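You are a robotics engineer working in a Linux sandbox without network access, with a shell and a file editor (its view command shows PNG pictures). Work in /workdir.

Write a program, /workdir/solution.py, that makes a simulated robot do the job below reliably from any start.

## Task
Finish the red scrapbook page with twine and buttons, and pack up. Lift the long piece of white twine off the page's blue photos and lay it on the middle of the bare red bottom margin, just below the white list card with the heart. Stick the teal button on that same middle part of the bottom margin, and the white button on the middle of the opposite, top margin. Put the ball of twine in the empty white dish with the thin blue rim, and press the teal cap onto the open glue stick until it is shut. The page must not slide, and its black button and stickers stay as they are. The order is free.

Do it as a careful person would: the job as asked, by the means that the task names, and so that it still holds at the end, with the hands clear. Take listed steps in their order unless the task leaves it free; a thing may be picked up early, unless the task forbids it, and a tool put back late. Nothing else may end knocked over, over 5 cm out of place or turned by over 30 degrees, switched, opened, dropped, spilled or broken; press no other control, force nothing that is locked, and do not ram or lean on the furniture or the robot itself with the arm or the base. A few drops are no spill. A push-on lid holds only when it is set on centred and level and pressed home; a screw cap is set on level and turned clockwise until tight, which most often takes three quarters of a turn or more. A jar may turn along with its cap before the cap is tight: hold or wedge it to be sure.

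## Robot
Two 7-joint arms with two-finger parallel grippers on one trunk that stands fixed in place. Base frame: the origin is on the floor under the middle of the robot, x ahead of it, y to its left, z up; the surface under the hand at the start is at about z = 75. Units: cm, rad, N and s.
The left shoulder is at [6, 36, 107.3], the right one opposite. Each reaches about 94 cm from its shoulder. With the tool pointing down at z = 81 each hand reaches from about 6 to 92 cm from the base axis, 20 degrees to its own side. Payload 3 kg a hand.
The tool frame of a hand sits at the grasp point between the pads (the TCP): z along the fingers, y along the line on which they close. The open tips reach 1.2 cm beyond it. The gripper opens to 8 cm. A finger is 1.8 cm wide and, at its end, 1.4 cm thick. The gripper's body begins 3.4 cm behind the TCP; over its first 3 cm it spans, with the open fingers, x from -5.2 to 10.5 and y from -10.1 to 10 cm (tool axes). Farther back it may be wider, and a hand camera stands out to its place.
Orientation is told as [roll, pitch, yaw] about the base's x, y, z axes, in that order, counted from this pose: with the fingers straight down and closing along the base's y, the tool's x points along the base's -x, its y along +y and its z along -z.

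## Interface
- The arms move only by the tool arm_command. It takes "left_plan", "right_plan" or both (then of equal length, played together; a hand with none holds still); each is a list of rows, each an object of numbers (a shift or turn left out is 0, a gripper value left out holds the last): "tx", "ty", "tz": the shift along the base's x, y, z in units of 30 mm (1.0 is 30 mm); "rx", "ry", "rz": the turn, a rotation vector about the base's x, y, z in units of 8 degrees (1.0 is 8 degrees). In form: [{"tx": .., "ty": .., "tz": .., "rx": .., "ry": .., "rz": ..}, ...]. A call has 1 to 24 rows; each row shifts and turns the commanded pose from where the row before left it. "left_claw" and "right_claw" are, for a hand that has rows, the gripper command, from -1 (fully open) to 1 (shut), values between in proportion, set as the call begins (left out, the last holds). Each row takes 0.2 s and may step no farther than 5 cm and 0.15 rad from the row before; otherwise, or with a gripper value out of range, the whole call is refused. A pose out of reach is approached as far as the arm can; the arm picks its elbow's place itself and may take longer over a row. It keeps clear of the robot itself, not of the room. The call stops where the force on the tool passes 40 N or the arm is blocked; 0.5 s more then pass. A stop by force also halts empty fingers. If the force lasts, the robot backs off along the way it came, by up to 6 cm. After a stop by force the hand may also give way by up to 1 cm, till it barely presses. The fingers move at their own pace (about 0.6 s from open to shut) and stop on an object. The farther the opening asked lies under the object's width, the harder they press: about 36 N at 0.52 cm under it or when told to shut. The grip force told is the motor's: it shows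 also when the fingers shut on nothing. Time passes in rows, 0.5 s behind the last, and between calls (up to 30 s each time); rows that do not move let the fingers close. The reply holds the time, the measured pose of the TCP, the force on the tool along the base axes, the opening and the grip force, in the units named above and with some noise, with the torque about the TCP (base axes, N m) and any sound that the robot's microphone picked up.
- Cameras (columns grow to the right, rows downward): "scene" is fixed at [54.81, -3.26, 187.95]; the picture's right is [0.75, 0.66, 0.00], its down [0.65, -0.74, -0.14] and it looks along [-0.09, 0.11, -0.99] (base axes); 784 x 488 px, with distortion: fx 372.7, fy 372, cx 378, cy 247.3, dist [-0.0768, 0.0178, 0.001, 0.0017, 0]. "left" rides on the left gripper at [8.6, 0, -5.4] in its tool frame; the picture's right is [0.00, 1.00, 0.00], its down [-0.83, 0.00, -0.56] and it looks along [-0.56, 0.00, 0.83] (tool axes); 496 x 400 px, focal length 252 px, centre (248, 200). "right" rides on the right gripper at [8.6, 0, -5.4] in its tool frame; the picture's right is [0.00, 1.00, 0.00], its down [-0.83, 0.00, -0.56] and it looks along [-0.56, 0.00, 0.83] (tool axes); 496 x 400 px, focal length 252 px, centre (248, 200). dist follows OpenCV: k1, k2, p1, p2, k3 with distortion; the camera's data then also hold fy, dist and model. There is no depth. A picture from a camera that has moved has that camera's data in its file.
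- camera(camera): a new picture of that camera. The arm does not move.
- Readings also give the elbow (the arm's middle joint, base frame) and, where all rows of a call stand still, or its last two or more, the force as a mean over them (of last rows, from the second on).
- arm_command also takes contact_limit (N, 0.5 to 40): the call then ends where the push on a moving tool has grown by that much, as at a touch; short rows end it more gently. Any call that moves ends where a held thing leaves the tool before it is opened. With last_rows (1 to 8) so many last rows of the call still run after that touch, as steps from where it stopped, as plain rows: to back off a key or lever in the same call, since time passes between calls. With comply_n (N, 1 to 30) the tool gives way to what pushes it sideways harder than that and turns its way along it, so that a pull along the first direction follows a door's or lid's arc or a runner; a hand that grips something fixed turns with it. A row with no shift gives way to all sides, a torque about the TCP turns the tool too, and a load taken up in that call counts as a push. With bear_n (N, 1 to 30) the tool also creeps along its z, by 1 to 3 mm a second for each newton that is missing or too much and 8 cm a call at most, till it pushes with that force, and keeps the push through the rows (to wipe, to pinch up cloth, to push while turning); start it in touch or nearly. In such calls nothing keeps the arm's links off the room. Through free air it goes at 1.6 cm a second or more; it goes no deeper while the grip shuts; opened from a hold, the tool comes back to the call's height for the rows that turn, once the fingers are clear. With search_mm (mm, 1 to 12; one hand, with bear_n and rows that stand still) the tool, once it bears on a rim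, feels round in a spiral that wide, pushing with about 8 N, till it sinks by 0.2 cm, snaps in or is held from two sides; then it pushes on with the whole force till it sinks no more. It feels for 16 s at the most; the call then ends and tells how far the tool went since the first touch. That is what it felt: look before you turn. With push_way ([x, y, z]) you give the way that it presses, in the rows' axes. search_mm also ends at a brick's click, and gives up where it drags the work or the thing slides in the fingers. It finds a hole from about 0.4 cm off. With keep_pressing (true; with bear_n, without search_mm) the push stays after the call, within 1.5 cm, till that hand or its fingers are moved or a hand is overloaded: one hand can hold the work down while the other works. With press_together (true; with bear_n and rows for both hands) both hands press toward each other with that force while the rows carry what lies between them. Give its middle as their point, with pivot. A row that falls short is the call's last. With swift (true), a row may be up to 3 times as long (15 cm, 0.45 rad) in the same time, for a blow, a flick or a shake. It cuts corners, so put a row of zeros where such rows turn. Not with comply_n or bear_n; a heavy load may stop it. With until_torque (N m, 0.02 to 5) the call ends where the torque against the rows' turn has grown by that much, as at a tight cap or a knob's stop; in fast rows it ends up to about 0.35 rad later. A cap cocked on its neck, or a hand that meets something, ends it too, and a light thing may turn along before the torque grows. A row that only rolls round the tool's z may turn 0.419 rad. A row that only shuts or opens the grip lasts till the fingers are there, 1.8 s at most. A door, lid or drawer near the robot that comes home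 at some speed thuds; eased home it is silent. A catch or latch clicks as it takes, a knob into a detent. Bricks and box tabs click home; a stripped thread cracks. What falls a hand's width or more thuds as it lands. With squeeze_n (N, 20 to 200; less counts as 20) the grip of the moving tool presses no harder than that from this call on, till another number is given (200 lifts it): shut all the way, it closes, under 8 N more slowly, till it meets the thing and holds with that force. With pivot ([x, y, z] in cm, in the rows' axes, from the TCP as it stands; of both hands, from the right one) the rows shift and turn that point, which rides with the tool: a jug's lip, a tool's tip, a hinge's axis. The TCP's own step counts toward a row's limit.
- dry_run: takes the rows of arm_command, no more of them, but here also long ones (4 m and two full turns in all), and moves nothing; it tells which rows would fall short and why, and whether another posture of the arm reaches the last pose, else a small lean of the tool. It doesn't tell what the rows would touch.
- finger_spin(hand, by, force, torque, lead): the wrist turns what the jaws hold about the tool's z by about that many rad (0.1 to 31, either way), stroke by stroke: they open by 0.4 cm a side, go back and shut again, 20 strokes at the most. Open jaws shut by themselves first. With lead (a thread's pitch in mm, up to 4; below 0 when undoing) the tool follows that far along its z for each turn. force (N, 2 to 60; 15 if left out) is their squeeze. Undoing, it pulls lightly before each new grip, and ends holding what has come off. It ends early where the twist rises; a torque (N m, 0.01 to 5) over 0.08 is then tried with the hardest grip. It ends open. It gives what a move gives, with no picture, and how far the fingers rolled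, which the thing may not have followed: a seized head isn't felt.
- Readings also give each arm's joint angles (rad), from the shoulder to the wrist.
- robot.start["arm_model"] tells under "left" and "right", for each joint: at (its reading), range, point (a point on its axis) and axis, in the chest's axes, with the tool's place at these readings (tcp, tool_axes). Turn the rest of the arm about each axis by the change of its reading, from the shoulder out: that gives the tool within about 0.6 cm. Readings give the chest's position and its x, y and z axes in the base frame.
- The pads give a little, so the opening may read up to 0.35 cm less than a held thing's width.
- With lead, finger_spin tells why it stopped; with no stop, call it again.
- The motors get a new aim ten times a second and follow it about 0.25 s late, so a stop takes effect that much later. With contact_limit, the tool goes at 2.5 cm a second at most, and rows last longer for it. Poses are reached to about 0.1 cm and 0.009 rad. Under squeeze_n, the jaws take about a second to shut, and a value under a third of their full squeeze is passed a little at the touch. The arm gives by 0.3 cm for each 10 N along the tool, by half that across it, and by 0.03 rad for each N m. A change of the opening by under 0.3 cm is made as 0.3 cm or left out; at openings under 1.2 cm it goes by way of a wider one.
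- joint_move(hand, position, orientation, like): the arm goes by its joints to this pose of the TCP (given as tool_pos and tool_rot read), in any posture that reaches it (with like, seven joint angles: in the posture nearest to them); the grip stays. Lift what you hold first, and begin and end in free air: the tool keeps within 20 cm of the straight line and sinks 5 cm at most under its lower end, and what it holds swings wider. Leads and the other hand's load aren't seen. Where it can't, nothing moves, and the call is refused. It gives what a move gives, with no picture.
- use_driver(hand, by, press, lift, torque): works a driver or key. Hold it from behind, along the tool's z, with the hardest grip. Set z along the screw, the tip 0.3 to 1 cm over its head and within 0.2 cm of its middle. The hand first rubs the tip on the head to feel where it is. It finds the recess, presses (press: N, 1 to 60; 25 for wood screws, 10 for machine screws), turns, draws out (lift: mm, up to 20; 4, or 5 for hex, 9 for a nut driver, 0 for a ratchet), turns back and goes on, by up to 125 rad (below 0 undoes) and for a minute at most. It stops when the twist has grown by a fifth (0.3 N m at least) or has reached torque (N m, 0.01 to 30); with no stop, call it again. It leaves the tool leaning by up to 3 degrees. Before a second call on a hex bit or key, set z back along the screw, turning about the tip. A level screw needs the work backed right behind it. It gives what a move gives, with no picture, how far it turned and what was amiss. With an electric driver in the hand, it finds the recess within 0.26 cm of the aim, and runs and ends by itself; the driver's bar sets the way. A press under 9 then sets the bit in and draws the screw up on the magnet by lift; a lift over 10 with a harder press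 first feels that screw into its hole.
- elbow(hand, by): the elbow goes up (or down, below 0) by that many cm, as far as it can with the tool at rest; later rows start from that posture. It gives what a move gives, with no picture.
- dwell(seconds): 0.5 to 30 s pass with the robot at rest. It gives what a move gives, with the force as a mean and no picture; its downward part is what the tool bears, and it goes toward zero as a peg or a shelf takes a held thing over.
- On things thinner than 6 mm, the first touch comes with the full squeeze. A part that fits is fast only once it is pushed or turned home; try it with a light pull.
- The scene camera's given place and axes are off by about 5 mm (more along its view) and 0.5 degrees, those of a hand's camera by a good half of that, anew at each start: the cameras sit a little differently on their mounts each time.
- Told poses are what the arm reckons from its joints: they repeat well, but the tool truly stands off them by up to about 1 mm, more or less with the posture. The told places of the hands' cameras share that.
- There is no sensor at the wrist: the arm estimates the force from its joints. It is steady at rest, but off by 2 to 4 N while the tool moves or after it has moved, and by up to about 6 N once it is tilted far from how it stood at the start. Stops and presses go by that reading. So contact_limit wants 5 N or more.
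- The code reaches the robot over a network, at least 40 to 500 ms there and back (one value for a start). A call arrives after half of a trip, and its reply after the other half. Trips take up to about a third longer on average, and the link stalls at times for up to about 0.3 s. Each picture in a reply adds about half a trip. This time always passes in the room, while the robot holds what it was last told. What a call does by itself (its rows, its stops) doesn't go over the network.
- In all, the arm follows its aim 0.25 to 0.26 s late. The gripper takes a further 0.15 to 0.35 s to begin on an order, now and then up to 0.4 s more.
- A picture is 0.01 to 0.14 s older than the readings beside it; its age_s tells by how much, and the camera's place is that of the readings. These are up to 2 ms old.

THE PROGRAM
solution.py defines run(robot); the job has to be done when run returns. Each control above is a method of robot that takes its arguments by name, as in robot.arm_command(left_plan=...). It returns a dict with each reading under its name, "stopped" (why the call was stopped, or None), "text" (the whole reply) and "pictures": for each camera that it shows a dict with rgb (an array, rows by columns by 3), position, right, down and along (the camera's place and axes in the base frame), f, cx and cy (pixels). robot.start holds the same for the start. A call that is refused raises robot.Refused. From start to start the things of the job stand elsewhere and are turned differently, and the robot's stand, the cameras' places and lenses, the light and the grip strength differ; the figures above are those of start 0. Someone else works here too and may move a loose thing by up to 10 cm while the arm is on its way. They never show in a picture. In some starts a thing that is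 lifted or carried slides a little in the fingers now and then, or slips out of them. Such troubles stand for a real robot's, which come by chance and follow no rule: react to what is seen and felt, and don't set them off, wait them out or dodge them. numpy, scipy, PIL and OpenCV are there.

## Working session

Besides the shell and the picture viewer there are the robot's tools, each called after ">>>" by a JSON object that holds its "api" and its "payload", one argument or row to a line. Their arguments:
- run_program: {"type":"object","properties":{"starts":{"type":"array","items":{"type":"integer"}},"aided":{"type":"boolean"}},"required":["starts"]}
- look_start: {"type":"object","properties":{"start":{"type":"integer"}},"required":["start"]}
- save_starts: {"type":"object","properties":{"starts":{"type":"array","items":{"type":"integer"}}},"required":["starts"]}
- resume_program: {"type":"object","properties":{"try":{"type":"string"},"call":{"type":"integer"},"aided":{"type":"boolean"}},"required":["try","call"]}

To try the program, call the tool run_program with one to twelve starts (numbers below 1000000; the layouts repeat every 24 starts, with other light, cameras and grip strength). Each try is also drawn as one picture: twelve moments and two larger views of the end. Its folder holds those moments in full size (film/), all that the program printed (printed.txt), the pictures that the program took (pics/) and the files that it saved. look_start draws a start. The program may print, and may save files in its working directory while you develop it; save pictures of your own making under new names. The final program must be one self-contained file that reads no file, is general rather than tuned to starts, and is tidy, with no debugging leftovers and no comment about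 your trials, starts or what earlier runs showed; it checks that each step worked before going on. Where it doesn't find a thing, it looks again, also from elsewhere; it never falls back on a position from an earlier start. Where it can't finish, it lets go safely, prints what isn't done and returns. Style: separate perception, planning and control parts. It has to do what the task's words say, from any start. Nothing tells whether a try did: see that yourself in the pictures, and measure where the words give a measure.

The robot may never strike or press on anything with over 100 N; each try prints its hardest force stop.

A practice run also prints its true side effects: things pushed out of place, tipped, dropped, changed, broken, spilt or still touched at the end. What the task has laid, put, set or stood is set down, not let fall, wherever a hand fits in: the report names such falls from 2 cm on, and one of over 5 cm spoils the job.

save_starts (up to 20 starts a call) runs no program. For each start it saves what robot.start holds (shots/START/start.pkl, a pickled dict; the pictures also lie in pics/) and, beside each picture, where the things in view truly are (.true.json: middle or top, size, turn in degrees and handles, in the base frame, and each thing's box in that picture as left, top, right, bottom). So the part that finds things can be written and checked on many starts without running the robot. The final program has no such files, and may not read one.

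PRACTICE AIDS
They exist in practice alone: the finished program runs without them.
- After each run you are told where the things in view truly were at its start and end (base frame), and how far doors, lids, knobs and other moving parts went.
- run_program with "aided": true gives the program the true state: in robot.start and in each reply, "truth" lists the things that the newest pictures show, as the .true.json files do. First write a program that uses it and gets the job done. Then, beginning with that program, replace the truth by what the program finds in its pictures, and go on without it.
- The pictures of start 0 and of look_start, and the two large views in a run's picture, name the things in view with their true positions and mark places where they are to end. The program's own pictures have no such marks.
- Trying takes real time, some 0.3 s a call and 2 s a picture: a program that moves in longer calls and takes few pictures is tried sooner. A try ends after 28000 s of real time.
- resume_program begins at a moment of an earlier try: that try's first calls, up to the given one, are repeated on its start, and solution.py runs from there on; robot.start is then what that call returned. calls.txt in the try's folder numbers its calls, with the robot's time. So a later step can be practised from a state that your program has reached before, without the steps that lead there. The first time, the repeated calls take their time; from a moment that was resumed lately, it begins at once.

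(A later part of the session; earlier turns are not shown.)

```bash
cd /workdir && wc -l src/* && cat src/0_head.py src/1_see.py
```

```text
   79 src/0_head.py
  397 src/1_see.py
  177 src/2_page.py
  389 src/3_plan.py
  147 src/4_control.py
  503 src/5_job.py
 1692 total
"""Finish the scrapbook page with twine and buttons, and pack up.

The file has four parts: perception (pictures to places), planning (places to hand poses),
control (poses to arm commands) and the job, which uses the three step by step.
Lengths are in cm, angles in rad, and all places are in the robot's base frame.
"""
import itertools
from collections import namedtuple
from functools import partial

import cv2
import numpy as np
from scipy.optimize import least_squares
from scipy.spatial.transform import Rotation

TABLE = 75.0            # height of the table top
TIP = 1.2               # the fingertips reach this far beyond the TCP
OPEN = 8.0              # widest opening of a gripper
UP = np.array([0.0, 0.0, 1.0])

Size = namedtuple("Size", "radius height")
SIZES = {
    "ball": Size(3.6, 6.6),
    "dish": Size(5.5, 2.4),
    "stick": Size(1.2, 8.2),
    "cap": Size(1.22, 3.5),
    "teal button": Size(1.15, 0.55),
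    "white button": Size(1.5, 0.55),
}
CAP_SEAT = 6.2          # height of the stick's collar, on which the shut cap sits
CAP_BEVEL = 0.06        # the rounded edge of the cap's top
DISH_FLOOR = TABLE + 0.8
PAGE_TOP = TABLE + 0.05
TWINE_LENGTH = 22.0
TRACE_STEP = 0.2        # between the points of the twine's line

# Parts of the page, in its own axes (toward its top, toward its left) from its middle.
Patch = namedtuple("Patch", "middle half")
PAGE_HALF = 15.25
LIST_CARD = Patch(np.array([-4.8, 2.0]), np.array([5.1, 3.7]))
PHOTOS = Patch(np.array([-0.5, -7.5]), np.array([9.5, 3.5]))
BOTTOM_MARGIN = Patch(np.array([-12.95, 1.3]), np.array([2.2, 5.5]))
TOP_MARGIN = Patch(np.array([13.15, -2.25]), np.array([1.6, 6.0]))
LAYERS = [(Patch(np.zeros(2), np.full(2, PAGE_HALF)), PAGE_TOP), (LIST_CARD, TABLE + 0.2),
          (Patch(np.array([-0.9, -8.8]), np.array([10.3, 6.45])), TABLE + 0.4)]     # the photos' mat
KEEP_OFF = [Patch(np.array([-0.05, -11.2]), np.array([2.1, 2.7])),      # the ticket sticker
            Patch(np.array([-7.8, 4.0]), np.array([1.6, 1.6])),         # the black button
            Patch(np.array([-5.4, 5.6]), np.array([2.3, 4.9]))]         # the short piece of twine


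def at(xy, height):
    """The point, or points, at that height over xy."""
    xy = np.asarray(xy, float)[..., :2]
    return np.concatenate([xy, np.full(xy.shape[:-1] + (1,), height)], axis=-1)


def heading(angle):
    """The level unit vector, or vectors, of that angle."""
    return np.stack([np.cos(angle), np.sin(angle)], axis=-1)


def distance(a, b):
    return np.linalg.norm(np.asarray(a, float) - np.asarray(b, float), axis=-1)


def wrapped(angle):
    return (angle + np.pi) % (2 * np.pi) - np.pi


def compass(count):
    """So many level unit vectors, evenly spread."""
    return heading(np.arange(count) * 2 * np.pi / count)


def tool_axes(rotation):
    """The tool's x, y and z (columns) for an orientation as the robot counts it."""
    return rotation.as_matrix() @ np.diag([-1.0, 1.0, -1.0])


# ======================================================================================
# Perception: cameras
# ======================================================================================

class HandCamera:
    """What is known of a hand's camera: its seat on the hand and its colour cast."""

    SEAT = np.array([8.6, 0.0, -5.36])
    SEAT_AXES = np.array([[0.0, 1.0, 0.0], [-0.8268, 0.0, -0.5625], [-0.5625, 0.0, 0.8268]])
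    # Points of a pad (tool axes, y from its inner face) that make its outline in a picture.
    PAD_INSIDE, PAD_TIP, PAD_HEEL = (-0.17, -0.14, 1.03), (0.6, 0.6, 1.21), (-0.96, 0.6, -0.45)

    def __init__(self, offset):
        self.offset = offset        # of the told place from where the arm's readings put it
        self.slip = np.zeros(3)     # true seat less told seat, in the camera's axes
        self.white = np.full(3, 160.0, np.float32)

    def calibrate(self, pictures):
        """Takes white from the table and the true seat from where the open pads show."""
        stack = np.array([p["rgb"] for p in pictures], np.float32)
        pixels = stack[:, :240:3, ::3].reshape(-1, 3)
        brightest = pixels.max(axis=1)
        table = (np.ptp(pixels, axis=1) < 0.3 * brightest) & (brightest > 50) & (brightest < 245)
        if table.any():
            self.white = np.median(pixels[table], axis=0)
        backlit = stack.mean(axis=-1).max(axis=0)

        def outline(slip):
            self.slip = slip
            view = View(pictures[0], self, OPEN)
            marks = []
            for sign in (-1, 1):
                local = [(x, sign * (y + OPEN / 2), z)
                         for x, y, z in (self.PAD_INSIDE, self.PAD_TIP, self.PAD_HEEL)]
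                inside, tip, heel = view.project(view.from_tool(local))
                marks += [inside[0], tip[1], heel[1]]
            return np.array(marks)

        told = outline(np.zeros(3))
        seen = np.r_[self._pad_edges(backlit, *told[:3], 1), self._pad_edges(backlit, *told[3:], -1)]
        fit = least_squares(lambda slip: np.r_[(outline(slip) - seen) / 0.5, slip / 0.3],
                            np.zeros(3), loss="soft_l1")
        trusted = np.abs(fit.fun[:6]).max() < 6
        self.slip = fit.x if trusted else np.zeros(3)
        return trusted

    @staticmethod
    def _pad_edges(grey, inside, tip, heel, inward):
        """The innermost column and the first and last row of a dark pad near those given."""
        zoom = 4
        left, top = int(inside - 20 * inward) - 45, int(tip) - 28
        window = cv2.resize(grey[top:int(heel) + 28, left:left + 90], None, fx=zoom, fy=zoom,
                            interpolation=cv2.INTER_CUBIC)
        dark = (window < np.percentile(window, (10, 75)).mean()).astype(np.uint8)
        _, labels, stats, _ = cv2.connectedComponentsWithStats(
            cv2.morphologyEx(dark, cv2.MORPH_OPEN, np.ones((9, 9))))
        if len(stats) < 2:
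            return np.zeros(3)
        pad = labels == 1 + stats[1:, cv2.CC_STAT_AREA].argmax()
        columns = np.flatnonzero(pad.any(axis=0))
        edge = columns[-1] if inward > 0 else columns[0]
        strip = np.take(pad, edge - inward * np.arange(14 * zoom, 19 * zoom), axis=1, mode="clip")
        first = np.median(strip.argmax(axis=0))
        last = len(pad) - np.median(strip[::-1].argmax(axis=0))
        return np.array([edge + (inward > 0), first, last]) / zoom + (left, top, top) - 0.5


class View:
    """A picture of a hand's camera, with the geometry to measure in it."""

    def __init__(self, picture, camera, opening):
        told = np.array(picture["position"], float) - camera.offset
        self.axes = np.array([picture[name] for name in ("right", "down", "along")], float)
        self.origin = told + camera.slip @ self.axes
        self.focal = picture["f"]
        self.centre = np.array([picture["cx"], picture["cy"]]) - 0.5
        self.tool = self.axes.T @ camera.SEAT_AXES
        self.tcp = told - self.tool @ camera.SEAT
        self.colour = np.asarray(picture["rgb"], np.float32) / camera.white
        self.clear = np.ones(self.colour.shape[:2], np.uint8)      # 0 where fingers hide the room
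        for sign in (-1, 1):
            pad = list(itertools.product((-1.0, 1.0), (-0.05, 1.55), (-0.6, 1.3)))
            root = list(itertools.product((-1.3, 1.3), (0.0, 3.0), (-3.4,)))
            self.hide(self.from_tool((np.array(pad + root) + (0, opening / 2, 0)) * (1, sign, 1)))

    def from_tool(self, points):
        return self.tcp + np.asarray(points, float) @ self.tool.T

    def project(self, points):
        local = (np.asarray(points, float) - self.origin) @ self.axes.T
        return self.focal * local[..., :2] / np.maximum(local[..., 2:], 0.5) + self.centre

    def on_plane(self, pixel, height):
        """Where the ray through a pixel meets the level plane at that height."""
        ray = np.append((np.asarray(pixel) - self.centre) / self.focal, 1.0) @ self.axes
        return (self.origin + ray * (height - self.origin[2]) / min(ray[2], -0.05))[:2]

    def scale_at(self, point):
        """Pixels to the cm at a point."""
        return self.focal / max((point - self.origin) @ self.axes[2], 0.5)

    def frames(self, points):
        """Whether all these points lie within the picture."""
        pixels = self.project(points)
        return bool(((pixels > 3) & (pixels < np.array(self.clear.shape[::-1]) - 4)).all())

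    def hide(self, points):
        """Marks what lies behind the convex body with these corners as unseen."""
        hull = cv2.convexHull(np.round(self.project(points)).astype(np.int32))
        cv2.fillConvexPoly(self.clear, hull, 0)
        cv2.polylines(self.clear, [hull], True, 0, 3)


class Chart:
    """What a view shows of a level plane, redrawn to scale from straight above."""

    def __init__(self, view, middle, half, height, scale, axes=np.eye(2)):
        self.middle, self.scale, self.axes = np.asarray(middle, float), scale, axes
        self.mid_cell = np.round(np.broadcast_to(half, 2) * scale).astype(int)
        cells = np.moveaxis(np.indices(2 * self.mid_cell + 1), 0, -1)
        self.places = self.place(cells)
        pixels = np.clip(view.project(at(self.places, height)), -9, 9999).astype(np.float32)
        self.colour = cv2.remap(view.colour, pixels, None, cv2.INTER_LINEAR,
                                borderMode=cv2.BORDER_REPLICATE)
        self.seen = cv2.remap(view.clear, pixels, None, cv2.INTER_NEAREST).astype(np.float32)
        self.light = np.log(np.maximum(self.colour.mean(axis=-1), 0) + 0.03)

    def place(self, cell):
        return self.middle + (np.asarray(cell) - self.mid_cell) / self.scale @ self.axes

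    def cell(self, xy):
        return (np.asarray(xy) - self.middle) @ self.axes.T * self.scale + self.mid_cell

    def blur(self, image, sigma):
        return cv2.GaussianBlur(image, (0, 0), sigma * self.scale)

    def shifted(self, image, offset):
        """In each cell, the image's value that far (in the chart's axes) from the cell."""
        matrix = np.float32([[1, 0, -offset[1] * self.scale], [0, 1, -offset[0] * self.scale]])
        return cv2.warpAffine(image, matrix, image.shape[::-1])

    def ring_mean(self, image, inner, outer):
        """In each cell, the mean over what is seen of the ring round it."""
        reach = int(np.ceil(outer * self.scale))
        radius = np.hypot(*np.ogrid[-reach:reach + 1, -reach:reach + 1]) / self.scale
        ring = ((radius >= inner) & (radius <= outer)).astype(np.float32)
        total, count = (cv2.filter2D(part, -1, ring / ring.sum(), borderType=cv2.BORDER_CONSTANT)
                        for part in (image.astype(np.float32) * self.seen, self.seen))
        return total / np.maximum(count, 0.05)

    def rim(self, image, bright, dark, step, least_seen, worst=-1):
        """In each cell, how much of the way round it the image falls by `step` between two radii."""
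        image = self.blur(image, 0.05)
        votes = count = 0
        for way in compass(32):
            seen = self.shifted(self.seen, way * bright) * self.shifted(self.seen, way * dark)
            fall = self.shifted(image, way * bright) - self.shifted(image, way * dark)
            votes, count = votes + seen * np.clip(fall / step, worst, 1), count + seen
        return votes / np.maximum(count, 32 * least_seen)

    def centre_of(self, image, cell, reach):
        """The middle, finer than a cell, of the image's peak within reach of a cell."""
        near = distance(self.places, self.place(cell)) <= reach
        weight = np.maximum(image[near] - 0.5 * (image[near].max() + np.median(image[near])), 1e-9)
        return weight @ self.places[near] / weight.sum()

    def peaks(self, score, least, apart=2.0, most=4):
        """The cells of the highest separate peaks, with their scores."""
        score = score.copy()
        for _ in range(most):
            cell = np.unravel_index(score.argmax(), score.shape)
            if score[cell] < least:
                return
            yield cell, float(score[cell])
            score[distance(self.places, self.place(cell)) < apart] = 0


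def ramp(value, none, full):
    """0 at `none`, 1 at `full` and beyond."""
    return np.clip((value - none) / (full - none), 0, 1)


def saturation(colour):
    return np.ptp(colour, axis=-1) / (colour.max(axis=-1) + 0.05)


def tealness(colour):
    """About 0 on grey and blue, 0.4 and more on teal, whatever the light."""
    red, green, blue = np.moveaxis(colour, -1, 0)
    return (np.minimum(green, blue) - red - np.abs(green - blue)) / (green + 0.08)


def redness(colour):
    red, green, blue = np.moveaxis(colour, -1, 0)
    return (red - np.maximum(green, blue) - np.abs(green - blue)) / (red + 0.08)


# ======================================================================================
# Perception: the loose things
# ======================================================================================

Sighting = namedtuple("Sighting", "xy score")


def find_ball(view, near, reach, foot=TABLE):
    """The ball shows the dark hole in its tan core, amid pale and finely wound twine."""
    chart = Chart(view, near, reach + 3.0, foot + SIZES["ball"].height - 0.1, 10)
    tan = (chart.colour[..., 0] - chart.colour[..., 2]) / (chart.colour[..., 0] + 0.05)
    depth = chart.ring_mean(chart.light, 0.9, 1.3) - chart.ring_mean(chart.light, 0.0, 0.45)
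    grain = chart.ring_mean(np.abs(chart.light - chart.blur(chart.light, 0.3)), 2.0, 2.8)
    score = (chart.rim(chart.light, 0.95, 0.35, 0.4, least_seen=0.9)
             * ramp(depth, 0.4, 0.7)
             * ramp(chart.ring_mean(tan, 0.9, 1.3) - chart.ring_mean(tan, 2.0, 2.8), 0.01, 0.06)
             * ramp(chart.ring_mean(saturation(chart.colour), 1.0, 2.8), 0.22, 0.14)
             * ramp(grain, 0.01, 0.03))
    edge = chart.ring_mean(chart.light, 0.66, 0.9) - chart.ring_mean(chart.light, 0.42, 0.66)
    return [Sighting(chart.centre_of(edge, cell, 0.6), value) for cell, value in chart.peaks(score, 0.6)]


def find_dish(view, near, reach, least_seen=0.85, empty=True):
    """The dish shows a thin dark rim; while it is empty, round a plain white inside."""
    radius, height = SIZES["dish"]
    chart = Chart(view, near, reach + radius + 0.5, TABLE + height, 8)
    inward = chart.rim(chart.light, radius - 0.4, radius - 0.08, 0.1, least_seen, worst=0)
    outward = chart.rim(chart.light, radius + 0.25, radius - 0.08, 0.1, least_seen, worst=0)
    if empty:
        grain = np.abs(chart.light - chart.blur(chart.light, 0.4))
        score = ((inward + 0.3 * outward)
                 * ramp(chart.ring_mean(saturation(chart.colour), 0.0, radius - 0.5), 0.25, 0.15)
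                 * ramp(chart.ring_mean(grain, 0.0, radius - 0.8), 0.07, 0.04)
                 * ramp(chart.ring_mean(chart.light, 0.0, radius - 0.5), -1.2, -0.8))
    else:
        score = 0.8 * (inward + outward)
    return [Sighting(chart.centre_of(score, cell, 0.6), min(value, 1.0))
            for cell, value in chart.peaks(score, 0.65)]


def button_holes(chart):
    """In each cell, how well four dark holes in a plain face match, from 0 to 1."""
    reach = int(0.8 * chart.scale)
    places = np.moveaxis(np.mgrid[-reach:reach + 1, -reach:reach + 1], 0, -1) / chart.scale
    face = (np.linalg.norm(places, axis=-1) <= 0.8).astype(np.float32)
    light = chart.light - chart.blur(chart.light, 0.6)
    mean = cv2.filter2D(light, -1, face / face.sum())
    spread = np.sqrt(np.maximum(cv2.filter2D(light ** 2, -1, face / face.sum()) - mean ** 2, 0))
    best = np.zeros_like(light)
    for turn in np.arange(6) * np.pi / 12:
        holes = 0.36 * heading(turn + np.arange(4) * np.pi / 2)
        model = -sum(np.exp(-0.5 * (distance(places, hole) / 0.13) ** 2) for hole in holes)
        model = (model - model[face > 0].mean()) * face
        model /= np.sqrt((model ** 2).sum() * face.sum())
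        best = np.maximum(best, cv2.filter2D(light, -1, model.astype(np.float32)))
    return best / np.hypot(spread, 0.008) * cv2.erode(chart.seen, np.ones((reach, reach)))


def find_button(name, view, near, reach, foot=TABLE):
    """A button shows four holes in a round face of its colour."""
    radius, height = SIZES[name]
    chart = Chart(view, near, reach + 2.5, foot + height - 0.05, 12)
    holes = button_holes(chart)
    if name == "teal button":
        teal = tealness(chart.colour)
        face = (chart.rim(teal, radius - 0.35, radius + 0.45, 0.1, least_seen=0.5)
                * ramp(chart.ring_mean(teal, 0.0, radius - 0.2), 0.1, 0.25))
    else:
        face = (chart.rim(chart.light, radius - 0.45, radius + 0.15, 0.05, least_seen=0.5)
                * ramp(chart.ring_mean(saturation(chart.colour), 0.0, radius - 0.3), 0.2, 0.12)
                * ramp(chart.ring_mean(np.abs(chart.light - chart.blur(chart.light, 0.15)), 0.75, 0.95),
                       0.06, 0.03))
    score = ramp(holes, 0.2, 0.75) * face
    return [Sighting(chart.centre_of(holes, cell, 0.3), value) for cell, value in chart.peaks(score, 0.45)]


# Stacked cylinders (radius, from, to, whether teal), the farthest from a camera above first.
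CAP_SHAPE = [(SIZES["cap"].radius, 0.0, SIZES["cap"].height, True)]
STICK_SHAPE = [(1.17, 5.85, 6.1, True), (0.92, 6.1, 7.3, True), (0.82, 7.3, SIZES["stick"].height, False)]
SHUT_STICK_SHAPE = [(SIZES["cap"].radius, CAP_SEAT - 0.3, CAP_SEAT + SIZES["cap"].height, True)]


def cylinder(foot, axis, radius, low, high):
    """Points on the two end rims of a cylinder."""
    across = np.linalg.svd(axis[None])[2][1:]
    rim = foot + radius * compass(32) @ across
    return np.vstack([rim + low * axis, rim + high * axis])


def fit_teal(view, shape, pose, guess):
    """Fits the outline of a teal thing. `pose` makes its foot and axis of the unknowns.

    Gives the unknowns and the overlap (0 to 1) of the seen and the drawn outline.
    """
    zoom, unknowns = 4, np.array(guess, float)
    corners = view.project(np.vstack([cylinder(*pose(unknowns), *part[:3]) for part in shape]))
    scale = view.scale_at(pose(unknowns)[0] + shape[0][2] * pose(unknowns)[1])
    limit = np.array(view.clear.shape[::-1])
    low = np.clip(corners.min(axis=0) - 1.5 * scale, 0, limit).astype(int)
    high = np.clip(corners.max(axis=0) + 1.5 * scale, 0, limit).astype(int)
    if (high - low).min() < 8:
        return unknowns, 0.0
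    window = np.s_[low[1]:high[1], low[0]:high[0]]
    clear, teal = view.clear[window], ramp(tealness(view.colour[window]), 0.07, 0.27)

    def drawn(values):
        canvas = np.zeros((high - low)[::-1] * zoom, np.uint8)
        for *part, is_teal in shape:
            points = (view.project(cylinder(*pose(values), *part)) - low + 0.5) * zoom - 0.5
            hull = cv2.convexHull(np.round(np.clip(points, -9999, 9999) * 16).astype(np.int32))
            cv2.fillConvexPoly(canvas, hull, 255 * is_teal, shift=4)
        return cv2.resize(canvas, tuple(high - low), interpolation=cv2.INTER_AREA) / np.float32(255)

    for softness in (0.4, 0.4, 0.2, 0.2, 0.1, 0.1, 0.05, 0.05):
        def soft(image):
            return cv2.GaussianBlur(image * clear, (0, 0), max(softness * scale, 0.8)).ravel()

        slopes = np.stack([soft(drawn(unknowns + step) - drawn(unknowns - step)) / 0.1
                           for step in 0.05 * np.eye(len(unknowns))], axis=1)
        change = np.linalg.solve(slopes.T @ slopes + np.eye(len(unknowns)),
                                 slopes.T @ soft(teal - drawn(unknowns)))
        unknowns += np.clip(change, -0.5, 0.5)
    model = drawn(unknowns)
    around = clear * cv2.dilate(model, np.ones((2 * int(0.5 * scale) + 1,) * 2))
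    union = max((np.maximum(model, teal) * around).sum(), 0.5 * model.sum(), 1.0)
    return unknowns, float((np.minimum(model, teal) * clear).sum() / union)


def teal_blobs(view, height, near, reach):
    """The places, at that height, of the teal blobs that may be a cap or a collar."""
    teal = (cv2.GaussianBlur(tealness(view.colour), (0, 0), 0.8) > 0.22).astype(np.uint8) * view.clear
    _, _, stats, middles = cv2.connectedComponentsWithStats(teal)
    for area, middle in zip(stats[1:, cv2.CC_STAT_AREA], middles[1:]):
        xy = view.on_plane(middle, height)
        if distance(xy, near) < reach + 1 and 0.4 < area / view.scale_at(at(xy, height)) ** 2 < 30:
            yield xy


def find_upright(shape, view, near, reach):
    """An upright thing on the table with teal parts of that shape."""
    height = TABLE + (shape[0][1] + max(part[2] for part in shape if part[3])) / 2
    fits = [fit_teal(view, shape, lambda xy: (at(xy, TABLE), UP), guess)
            for guess in teal_blobs(view, height, near, reach)]
    return [Sighting(xy, overlap) for xy, overlap in fits
            if overlap > 0.55 and view.frames(cylinder(at(xy, TABLE), UP, *shape[0][:3]))]


def sample(image, pixels):
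    return cv2.remap(image, pixels.astype(np.float32), None, cv2.INTER_LINEAR)


def find_held_cap(view, foot):
    """The foot of the upright cap in the fingers, which is expected at that point, or None.

    The cap gleams, but it is always poor in red, so that colour rises across its outline.
    """
    radius, height = SIZES["cap"]
    red = cv2.GaussianBlur(np.ascontiguousarray(view.colour[..., 0]), (0, 0), 0.7)
    rims = cylinder(foot, UP, radius, 0.0, height - CAP_BEVEL)
    pixels = view.project(rims)
    chords = np.vstack([np.roll(loop, 1, axis=0) - np.roll(loop, -1, axis=0) for loop in np.split(pixels, 2)])
    normals = chords[:, ::-1] * (1, -1) / np.linalg.norm(chords, axis=1, keepdims=True)
    normals *= np.sign((normals * (pixels - pixels.mean(axis=0))).sum(axis=1, keepdims=True))
    outline = cv2.convexHull(pixels.astype(np.float32), returnPoints=False).ravel()
    outline = outline[sample(view.clear, (pixels + 3 * normals)[None, outline])[0] > 0]
    shift = np.zeros(3)
    for step in (0.06, 0.015):
        shifts = shift + step * np.mgrid[-10:11, -10:11, -10:11].reshape(3, -1).T
        edges = view.project(rims[outline] + shifts[:, None])
        rises = np.maximum(sample(red, edges + normals[outline]) - sample(red, edges - normals[outline]), 0)
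        votes = rises / (rises + 0.15)
        best = (votes.mean(axis=1) - 0.1 * np.linalg.norm(shifts, axis=1)).argmax()
        shift = shifts[best]
    lower_rim = votes[best, outline < len(rims) // 2]
    return foot + shift if lower_rim.sum() > 4 else None


def find(name, view, near, reach, foot=TABLE):
    """All sightings of a loose thing within reach of a place, the best first."""
    if name == "ball":
        found = find_ball(view, near, reach, foot)
    elif name == "dish":
        found = find_dish(view, near, reach)
    elif name in ("cap", "stick"):
        found = find_upright(CAP_SHAPE if name == "cap" else STICK_SHAPE, view, near, reach)
    else:
        found = find_button(name, view, near, reach, foot)
    return sorted((s for s in found if distance(s.xy, near) <= reach), key=lambda s: -s.score)


def most_agreed(sightings):
    """The place that the sightings of several views support best, or None."""
    if not sightings:
        return None
    places = np.array([s.xy for s in sightings])
    support = (distance(places[:, None], places[None]) < 1.5) * np.array([s.score for s in sightings]) ** 4
    best = support[support.sum(axis=1).argmax()]
    return best @ places / best.sum()
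```

```bash
cd /workdir && cat src/4_control.py
```

```text
# ======================================================================================
# Control
# ======================================================================================

class Trouble(Exception):
    """A step did not go as planned; it may be tried again."""


class OutOfReach(Trouble):
    """A hand fell short of its pose without meeting anything."""


class Arm:
    """One arm with its gripper and camera.

    Rows are steps from the pose last commanded, so the arm keeps `base`, where it takes that
    pose to be. `aim` is where the hand is meant to be.
    """

    FAST, CARRY, SLOW, CREEP = 4.5, 2.0, 0.7, 0.07      # cm a row

    def __init__(self, robot, side):
        self.robot, self.side, self.reading = robot, side, robot.start
        model = robot.start["arm_model"][side]
        self.reach = Reach(np.add(robot.start["chest position"], model["point"][0]), model["range"][-1])
        self.easy_posture = model["at"]
        self.aim = self._rebase()
        seat = self.aim.xyz + tool_axes(self.base_rotation) @ HandCamera.SEAT
        self.camera = HandCamera(np.array(robot.start["pictures"][side]["position"]) - seat)

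    def read(self, name):
        return np.array(self.reading[f"{self.side}_{name}"], float)

    @property
    def opening(self):
        return float(self.read("grip_width"))

    def _rebase(self):
        """Goes on from the pose that the arm reads, and gives it."""
        self.base_rotation = Rotation.from_euler("xyz", self.read("tool_rot"))
        matrix = self.base_rotation.as_matrix()
        self.base = self.reach.unwound(Pose(self.read("tool_pos"), np.arctan2(-matrix[0, 1], matrix[1, 1]),
                                            np.arctan2(-matrix[2, 0], matrix[2, 2])))
        return self.base

    def _steps(self, poses, pace, turn):
        return [step for a, b in zip((self.base, *poses), poses) for step in a.steps_to(b, pace, turn)]

    def _rows(self, steps):
        rows, xyz, rotation = [], self.base.xyz, self.base_rotation
        for pose in steps:
            shift = (pose.xyz - xyz) / 3
            spin = np.degrees((pose.rotation * rotation.inv()).as_rotvec()) / 8
            rows.append(dict(zip(("tx", "ty", "tz", "rx", "ry", "rz"), map(float, (*shift, *spin)))))
            xyz, rotation = pose.xyz, pose.rotation
        return rows

    def _call(self, control, **arguments):
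        try:
            return control(**arguments)
        except self.robot.Refused as refusal:
            raise Trouble(f"the robot refused: {refusal}") from refusal

    def _command(self, rows, **options):
        self.reading = self._call(self.robot.arm_command, **{f"{self.side}_plan": rows}, **options)
        return self.reading["stopped"]

    def _follow(self, poses, pace, rest, **options):
        """Plays the rows through these poses. Gives why it was stopped on the way, or None."""
        steps = self._steps(poses, pace, 0.14 if pace >= self.CARRY else 0.08) + [poses[-1]] * rest
        for first in range(0, len(steps), 24):
            part = steps[first:first + 24]
            stopped = self._command(self._rows(part), **options)
            if stopped or distance(self.read("tool_pos"), part[-1].xyz) > 1.5:
                self.aim = self._rebase()
                return stopped
            self.aim, self.base, self.base_rotation = part[-1], part[-1], part[-1].rotation
        return None

    def reaches(self, *poses):
        """Whether the arm can go through these poses from where it is."""
        rows = self._rows(self._steps(poses, 40.0, 0.7)[:24])
        return "fall short" not in self._call(self.robot.dry_run, **{f"{self.side}_plan": rows})["text"]

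    def move(self, *poses, pace=FAST, **options):
        """Moves through poses in free air, and settles at the last."""
        stopped = self._follow(poses, pace, 2, **options)
        stands, goal = self._rebase(), poses[-1]
        if stopped:
            raise Trouble(f"the {self.side} hand was {stopped}")
        if distance(stands.xyz, goal.xyz) > 0.5 or (self.base_rotation * goal.rotation.inv()).magnitude() > 0.05:
            self.aim = stands
            raise OutOfReach(f"the {self.side} hand did not get to {np.round(goal.xyz, 1)}")

    def travel(self, goal):
        """Goes to a pose; unless that is close, by way of the safe height."""
        start = self.aim
        if distance(start.xyz, goal.xyz) < 1.5 and abs(goal.yaw - start.yaw) < 0.1:
            return self.move(goal, pace=self.SLOW)
        up, over = (pose.at_height(max(pose.xyz[2], SAFE_HEIGHT)) for pose in (start, goal))
        return self.move(up, *self.reach.swing(up, over), goal)

    def descend(self, pose):
        """Goes down to a pose among things, ready to stop at a touch."""
        self.move(pose, pace=0.4, contact_limit=8.0)

    def lower_to_touch(self, lowest):
        """Creeps down till it touches. Gives the TCP's height then, or None."""
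        stopped = self._follow([self.aim.at_height(lowest)], self.CREEP, 0, contact_limit=5.0)
        return float(self.aim.xyz[2]) if stopped else None

    def press(self, force, **options):
        """Presses straight down for a moment on what it touches. Gives the TCP's height then."""
        self._command([{}] * 8, bear_n=force, push_way=[0.0, 0.0, -1.0], **options)
        self.aim = self._rebase()
        return float(self.aim.xyz[2])

    def back_off(self, height):
        """Rises by about so much after a touch or a push."""
        self._follow([self.aim.raised(height)], self.SLOW, 2)
        self.aim = self._rebase()

    def go_to_rest(self):
        """Goes to the pose of rest; from a twisted posture, by the joints."""
        rest = self.reach.rest_pose()
        try:
            self.travel(rest)
            if abs(self.read("joint angles")[2] - self.easy_posture[2]) < 1.0:
                return
        except OutOfReach:
            self.back_off(max(rest.xyz[2] - self.aim.xyz[2], 0.5))
        self.reading = self._call(self.robot.joint_move, hand=self.side, position=rest.xyz.tolist(),
                                  orientation=[0.0, 0.0, 0.0], like=self.easy_posture)
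        self.aim = self._rebase()

    def grip(self, opening, squeeze=200):
        """Sets the fingers and gives the opening that they come to."""
        self._command([{}], squeeze_n=squeeze, **{f"{self.side}_claw": float(1 - 2 * opening / OPEN)})
        return self.opening

    def picture(self):
        return self._call(self.robot.camera, camera=self.side)["pictures"][self.side]

    def look(self):
        return View(self.picture(), self.camera, self.opening)
```

```bash
cd /workdir && cat src/5_job.py
```

```text
# ======================================================================================
# The job
# ======================================================================================

class Job:
    """Keeps what is known of the table, and does the steps."""

    TRIES = 4
    NUDGES = 3
    SURVEY = {"left": ((38, 45), (54, 45), (54, 18), (38, 18)),
              "right": ((38, -8), (54, -8), (54, -32), (38, -32))}

    def __init__(self, robot):
        self.arms = {side: Arm(robot, side) for side in ("left", "right")}
        self.reaches = {side: arm.reach for side, arm in self.arms.items()}
        self.working = None     # the arm that is not at rest
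        self.held = None        # the name of the thing in its hand, and the pose that picked it
        self.places = {}        # where each loose thing was last seen
        self.page = None
        self.page_home = None   # where its middle was first seen
        self.earlier = {}       # charts of parts of the page from before the twine was moved
        self.twine = None       # the twine's line as last seen
        self.laid = {}          # how each button was brought to its margin
        self.pressed = set()

    # ---- getting about

    def use(self, side):
        """Gives that arm, with the other one out of its way."""
        if self.working is not self.arms[side]:
            self.rest()
        self.working = self.arms[side]
        return self.working

    def rest(self):
        for arm in self.arms.values():
            if distance(arm.aim.xyz, arm.reach.rest_pose().xyz) > 2:
                arm.go_to_rest()
        self.working = None

    def arm_for(self, xy):
        if self.working and self.working.reach.side * xy[1] > -10:
            return self.working
        return self.use("left" if xy[1] > 5 else "right")

    def obstacles(self, *without):
        tops = {"ball": DISH_FLOOR + SIZES["ball"].height}
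        if "cap" not in self.places:
            tops["stick"] = TABLE + CAP_SEAT + SIZES["cap"].height
        return [Obstacle(xy, SIZES[name].radius + 0.1, tops.get(name, TABLE + SIZES[name].height))
                for name, xy in self.places.items() if name not in without]

    def foot(self, name):
        """The middle of a thing's underside, where it was last seen."""
        xy = self.places[name]
        if name == "ball" and distance(xy, self.places.get("dish", np.inf)) < 3:
            return at(xy, DISH_FLOOR)
        return at(xy, PAGE_TOP if self.page and self.page.covers(xy) else TABLE)

    # ---- looking

    def look_down_on(self, xy, height, arm=None, along=None):
        arm = arm or self.arm_for(xy)
        arm.travel(arm.reach.viewpoint(xy, height, along))
        if arm.opening < OPEN - 0.5:
            arm.grip(OPEN)
        return arm.look()

    def survey(self):
        """Views of the near part of the table, for which the cameras are calibrated."""
        views = []
        for side, stands in self.SURVEY.items():
            arm, pictures = self.use(side), []
            arm.grip(OPEN)
            for xy in stands:
                arm.travel(arm.reach.viewpoint(np.array(xy), 30))
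                pictures.append(arm.picture())
            arm.camera.calibrate(pictures)
            views += [View(picture, arm.camera, OPEN) for picture in pictures]
        return views

    def note(self, names, views):
        """Notes where the views show these things."""
        for name in names:
            self.places.pop(name, None)
            xy = most_agreed([s for view in views for s in find(name, view, view.origin[:2], 28)])
            if xy is not None:
                self.places[name] = xy

    def search(self, name):
        """Looks for a thing round where it was last seen, and then all over."""
        if name in self.places:
            last = self.places[name]
            self.note([name], [self.look_down_on(np.maximum(last + offset, (28, -np.inf)), 26)
                               for offset in ((-4, 0), (3, 7), (3, -7))])
        if name not in self.places:
            self.note([name], self.survey())
        if name not in self.places:
            raise Trouble(f"the {name} is not to be seen")

    def inspect(self, name):
        """Looks at a thing from close above, and searches for it if it is not there."""
        for _ in range(3):
            if name in self.places:
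                aside = (3, 6) if name == "stick" else (0, 0)       # its glue hides its neck from above
                view = self.look_down_on(self.places[name] + aside, 14 + SIZES[name].height)
                seen = find(name, view, self.places[name], 3.0, self.foot(name)[2])
                if seen:
                    self.places[name] = seen[0].xy
                    return
            self.search(name)
        raise Trouble(f"the {name} does not show from close by")

    def page_view(self, page, patch):
        arm = self.use(twine_side(self.reaches, page))
        return self.look_down_on(page.place(patch.middle), 18, arm, page.angle)

    def locate_page(self):
        """Finds the page from high above, and then its exact place from close by."""
        near = np.array([68.0, 0.0])
        for offset in ((0, 0), (0, 0), (-6, 4), (-6, -4), (0, 18), (0, -18)):
            overview = self.look_down_on(near + offset, 40)
            middle, page = find_page(overview)
            if page:
                break
            near = near if middle is None else middle
        else:
            raise Trouble("the page is not to be seen")
        view = self.page_view(page, BOTTOM_MARGIN)
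        shift = drift(*(page_chart(each, page, BOTTOM_MARGIN) for each in (view, overview)))
        if shift is None:
            raise Trouble("the page does not show from close by")
        self.page = Page(page.place(shift), page.angle)
        if self.page_home is None:
            self.page_home = self.page.middle
            self.earlier["margin"] = page_chart(view, self.page, BOTTOM_MARGIN)
        return view

    def track_page(self):
        """Makes sure of the page's place. Gives a view of its bottom margin."""
        if self.page is None:
            return self.locate_page()
        view = self.page_view(self.page, BOTTOM_MARGIN)
        shift = drift(page_chart(view, self.page, BOTTOM_MARGIN), self.earlier["margin"])
        if shift is None:
            return self.locate_page()
        self.page = Page(self.page.place(shift), self.page.angle)
        return view

    def page_has_stayed(self):
        self.track_page()
        return distance(self.page.middle, self.page_home) < 1.0

    # ---- picking, carrying and setting down

    def choose_transfer(self, name, spots, target):
        transfers = plan_transfers(self.reaches, name, self.foot(name), spots,
                                   self.obstacles(name), self.obstacles(name, target))
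        for transfer in transfers[:5]:
            arm = self.use(transfer.side)
            hover = transfer.pick.raised(HOVER[name])
            try:
                arm.travel(hover)
            except OutOfReach:
                self.rest()
                continue
            above = transfer.place.at_height(SAFE_HEIGHT)
            if arm.reaches(transfer.pick, hover, *arm.reach.swing(hover, above), transfer.place):
                return transfer
        raise Trouble(f"no hand can take the {name} to its place")

    def approach(self, name, spots, target=None):
        """Hovers over a thing till two looks agree on its place. Gives the way to take it."""
        transfer, steady = None, False
        for _ in range(10):
            if name not in self.places:
                self.search(name)
            if transfer is None:
                transfer, steady = self.choose_transfer(name, spots, target), False
                self.working.grip(GRASPS[name].opening)
            arm, expected = self.working, self.places[name]
            seen = find(name, arm.look(), expected, 2.0, self.foot(name)[2])
            if not seen:
                self.search(name)
                transfer = None
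                continue
            self.places[name], shift = seen[0].xy, seen[0].xy - expected
            transfer = transfer._replace(pick=transfer.pick.shifted(shift))
            if steady and np.linalg.norm(shift) < 0.15:
                return transfer
            arm.travel(transfer.pick.raised(HOVER[name]))
            transfer, steady = transfer if np.linalg.norm(shift) < 1 else None, True
        raise Trouble(f"the {name} was not seen at rest")

    def holds(self, name):
        return abs(self.working.opening - GRASPS[name].width) < 0.25 * GRASPS[name].width

    def pick_up(self, name, transfer, target=None):
        """Takes the thing under the hand and carries it over its place."""
        arm, pick = self.working, transfer.pick
        if name.endswith("button"):
            arm.descend(pick.raised(1.0))
            touch = arm.lower_to_touch(pick.xyz[2] - 0.6)
            if touch is None or touch > pick.xyz[2] + 0.25:
                raise Trouble(f"the fingertips did not come down beside the {name}")
            arm.back_off(TIP_GAP)
        else:
            arm.descend(pick)
        arm.grip(0.0, GRASPS[name].squeeze)
        if not self.holds(name):
            raise Trouble(f"the fingers shut to {arm.opening:.1f} cm, not on the {name}")
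        self.held = name, pick
        self.carry(transfer.place, target)

    def carry(self, goal, target=None):
        arm, (name, pick) = self.working, self.held
        route = carry_route(arm.reach, name, arm.aim, goal, pick, self.obstacles(name, target))
        arm.move(route[0], pace=arm.SLOW)
        if self.holds(name):
            arm.move(*route[1:], pace=arm.CARRY)
        if not self.holds(name):
            raise Trouble(f"the {name} slipped out of the fingers")

    def set_down(self, height):
        """Lowers the held thing till it bears, which is expected at that height of the TCP."""
        arm = self.working
        if arm.aim.xyz[2] > height + 2.5:
            arm.descend(arm.aim.at_height(height + 2.0))
        touch = arm.lower_to_touch(height - 1.0)
        if touch is None:
            raise Trouble(f"the {self.held[0]} met nothing to stand on")
        return touch

    def let_go(self):
        arm, (name, _) = self.working, self.held
        arm.grip(min(arm.opening + 1.0, OPEN) if name.endswith("button") else GRASPS[name].opening)
        self.held, self.places[name] = None, arm.aim.xyz[:2]
        arm.move(arm.aim.raised(HOVER[name]), pace=arm.SLOW)

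    def put_back(self):
        """Sets down what the hand still holds, where it was picked up."""
        if self.held and self.holds(self.held[0]):
            pick = self.held[1]
            self.carry(pick)
            self.set_down(pick.xyz[2])
            self.let_go()

    def withdraw(self):
        """Lets go, low over what is under the hand, and takes the hand up."""
        arm = self.working
        if arm is None:
            return
        if self.held:
            if self.holds(self.held[0]):
                arm.lower_to_touch(self.held[1].xyz[2] - 0.5)
            self.places[self.held[0]], self.held = arm.aim.xyz[:2], None
        arm.grip(min(arm.opening + 1.0, OPEN))
        arm.back_off(max(SAFE_HEIGHT - arm.aim.xyz[2], 1.0))

    # ---- the ball

    def ball_is_packed(self):
        if "dish" not in self.places:
            return False
        view = self.look_down_on(self.places["dish"], 24)
        dish = find_dish(view, self.places["dish"], 11, least_seen=0.6, empty=False)
        ball = dish and find("ball", view, dish[0].xy, 2.0, DISH_FLOOR)
        if ball:
            self.places.update(dish=dish[0].xy, ball=ball[0].xy)
        return bool(ball)

    def pack_ball(self):
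        self.inspect("dish")
        transfer = self.approach("ball", [(at(self.places["dish"], DISH_FLOOR), 0.0, None)], "dish")
        self.pick_up("ball", transfer, "dish")
        arm = self.working
        view = arm.look()
        ball = arm.aim.xyz + transfer.goal - transfer.place.xyz
        view.hide(cylinder(ball, UP, SIZES["ball"].radius, 0.5, SIZES["ball"].height - 0.5))
        seen = find_dish(view, ball[:2], 3.0, least_seen=0.3)
        if not seen:
            raise Trouble("the dish is not under the ball")
        self.places["dish"] = seen[0].xy
        arm.travel(arm.aim.shifted(seen[0].xy - ball[:2]))
        self.set_down(transfer.place.xyz[2])
        self.let_go()

    # ---- the glue stick

    def stick_is_shut(self):
        if "stick" not in self.pressed:
            return False
        view = self.look_down_on(self.places["stick"] + (3, 6), 24)
        seen = [s for s in find_upright(SHUT_STICK_SHAPE, view, self.places["stick"], 11) if s.score > 0.75]
        if seen:
            self.places["stick"] = max(seen, key=lambda s: s.score).xy
        return bool(seen)

    def line_up_cap(self):
        """Brings the held cap close over the stick. Gives the TCP's height when it is home."""
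        arm, foot = self.working, -CAP_HOLD * UP
        for count in range(8):
            view = arm.look()
            cap = find_held_cap(view, view.tcp + foot)
            if cap is None:
                raise Trouble("the cap does not show between the fingers")
            foot = cap - view.tcp
            view.hide(cylinder(cap, UP, SIZES["cap"].radius + 0.05, 0.0, SIZES["cap"].height))
            seen = find("stick", view, cap[:2], 3.0)
            if not seen:
                raise Trouble("the stick is not under the cap")
            self.places["stick"] = seen[0].xy
            miss = seen[0].xy - cap[:2]
            if count and np.linalg.norm(miss) < 0.05 + 0.02 * count:
                return TABLE + CAP_SEAT - foot[2]
            arm.travel(arm.aim.shifted(miss).at_height(TABLE + SIZES["stick"].height + 1.3 - foot[2]))
        raise Trouble("the cap did not come to rest over the stick")

    def shut_stick(self):
        self.pressed.discard("stick")
        self.inspect("stick")
        transfer = self.approach("cap", [(at(self.places["stick"], TABLE + CAP_SEAT), 0.0, None)], "stick")
        self.pick_up("cap", transfer, "stick")
        arm = self.working
        home = self.line_up_cap()
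        touch = arm.lower_to_touch(home - 0.5)
        if touch is not None and home + 0.8 < touch < home + 1.6:      # its rim stands on the neck
            touch = arm.press(15.0, search_mm=2.0)
        if touch is None or touch > home + 0.8:
            raise Trouble("the cap did not go over the neck of the stick")
        if arm.press(15.0) > home + 0.3:
            raise Trouble("the cap did not go home")
        arm.back_off(0.35)
        self.let_go()
        self.places.pop("cap")
        self.pressed.add("stick")

    # ---- the twine

    def find_twine(self):
        """Looks for the twine where the page has changed, and else on the photos."""
        self.twine = None
        view = self.track_page()
        if "photos" in self.earlier:
            self.twine = find_laid_twine(page_chart(view, self.page, BOTTOM_MARGIN), self.earlier["margin"])
        if self.twine is None:
            view = self.page_view(self.page, PHOTOS)
            chart = page_chart(view, self.page, PHOTOS)
            if "photos" in self.earlier:
                self.twine = find_laid_twine(chart, self.earlier["photos"])
            if self.twine is None:
                self.twine = find_twine_on_photos(view, self.page)
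            self.earlier.setdefault("photos", chart)
        if self.twine is None:
            raise Trouble("the twine is not to be seen")
        return self.twine

    def pinch(self, pose):
        """Takes the twine between the fingertips."""
        arm = self.working
        arm.travel(pose.raised(2.5))
        arm.grip(PINCH_OPENING)
        arm.descend(pose.raised(0.7))
        touch = arm.lower_to_touch(pose.xyz[2] - 0.5)
        if touch is None or touch > pose.xyz[2] + 0.3:
            raise Trouble("the fingertips did not come down beside the twine")
        arm.grip(0.0)

    def release_twine(self):
        self.working.grip(PINCH_OPENING)
        self.working.back_off(3.0)

    def carry_twine(self):
        """Lifts the twine whole and lays it along the bottom margin."""
        arm = self.working
        way = plan_lay(arm.reach, self.page, self.twine, self.obstacles())
        if way is None:
            raise Trouble("the fingers do not get at the twine")
        pinch, over, *laying = way
        self.pinch(pinch)
        arm.move(pinch.at_height(over.xyz[2]), pace=1.5)
        arm.move(over, pace=arm.CARRY)
        arm.move(*laying, pace=arm.SLOW)
        self.release_twine()

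    def nudge_twine(self, start, goal):
        """Moves a part of the twine a little way, close above the page."""
        self.pinch(start)
        self.working.move(start.raised(0.5), goal.raised(0.5), goal.raised(0.25), pace=0.4)
        self.release_twine()

    def twine_is_laid(self):
        twine = self.find_twine()
        return twine_is_on_margin(self.page, twine, 0.7)

    def lay_twine(self):
        self.find_twine()
        self.carry_twine()
        for _ in range(self.NUDGES):
            twine = self.find_twine()
            if twine_is_tidy(self.page, twine) or self.page.outside(BOTTOM_MARGIN, twine).mean() > 1.0:
                return
            way = plan_nudge(self.working.reach, self.page, twine, self.obstacles())
            if way is None:
                return
            self.nudge_twine(*way)

    # ---- the buttons

    def button_lies_on(self, name, margin):
        """Looks for a button where it was laid, and tells whether it is on its margin."""
        if name not in self.laid:
            return False
        transfer = self.laid[name]
        arm = self.use(transfer.side)
        for height in (HOVER[name], HOVER[name] + 4):
            arm.travel(transfer.place.raised(height))
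            arm.grip(GRASPS[name].opening)
            seen = find(name, arm.look(), transfer.goal[:2], 3.0, PAGE_TOP)
            if seen:
                self.places[name] = seen[0].xy
                return self.page.outside(margin, seen[0].xy) < -0.2
        return False

    def button_is_stuck(self, name, margin):
        return name in self.pressed and self.button_lies_on(name, margin)

    def lay_button(self, name, margin):
        if margin is TOP_MARGIN:
            spots = top_margin_spots(self.page)
        else:
            xy = (self.page.place(margin.middle) if self.twine is None
                  else button_spot(self.page, self.twine)[0])
            spots = [(at(xy, PAGE_TOP), 0.0, self.page.angle)]
        transfer = self.approach(name, spots)
        if distance(self.places[name], transfer.goal[:2]) > 0.6:
            self.pick_up(name, transfer)
            self.set_down(transfer.place.xyz[2])
            self.let_go()
        self.laid[name] = transfer

    def stick_button(self, name, margin):
        self.pressed.discard(name)
        if self.page is None:
            self.locate_page()
        if not self.button_lies_on(name, margin):
            self.laid.pop(name, None)
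            self.lay_button(name, margin)
            if not self.button_lies_on(name, margin):
                raise Trouble(f"the {name} does not lie on its margin")
        arm = self.working
        top = fingertips_on(at(self.places[name], PAGE_TOP + SIZES[name].height), arm.aim.yaw, arm.aim.tilt)
        arm.grip(0.0)
        arm.descend(top.raised(1.0))
        if arm.lower_to_touch(top.xyz[2] - 0.8) is None:
            raise Trouble(f"the fingertips did not meet the {name}")
        arm.press(10.0)
        arm.back_off(4.0)
        self.pressed.add(name)

    # ---- all of it

    def safely(self, aim, action):
        """Gives what an action gives, or False after trouble, with the hands made safe."""
        try:
            return action()
        except Trouble as trouble:
            print(f"To {aim}: {trouble}.")
        for remedy in (self.put_back, self.withdraw, self.rest):
            try:
                remedy()
            except Trouble as trouble:
                print(f"In getting clear: {trouble}.")
        return False

    def attempt(self, aim, do, is_done):
        """Does a step till it is seen to be done. Tells whether it is."""
        for _ in range(self.TRIES):
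            self.safely(aim, do)
            if self.safely(aim, is_done):
                return True
        return False

    def run(self):
        steps = [("put the ball in the dish", self.pack_ball, self.ball_is_packed),
                 ("shut the glue stick", self.shut_stick, self.stick_is_shut),
                 ("lay the twine", self.lay_twine, self.twine_is_laid)]
        steps += [(f"stick on the {name}", partial(self.stick_button, name, margin),
                   partial(self.button_is_stuck, name, margin))
                  for name, margin in (("teal button", BOTTOM_MARGIN), ("white button", TOP_MARGIN))]
        self.safely("look over the table", lambda: self.note(SIZES, self.survey()))
        for step in steps:
            self.attempt(*step)
        undone = [aim for aim, do, is_done in steps[::-1]
                  if not (self.safely(aim, is_done) or self.attempt(aim, do, is_done))]
        if not self.safely("check the page", self.page_has_stayed):
            undone.append("keep the page from sliding")
        self.safely("take the hands away", self.rest)
        print("Not done: " + "; ".join(undone) + "." if undone else "All done.")


def run(robot):
    Job(robot).run()
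```

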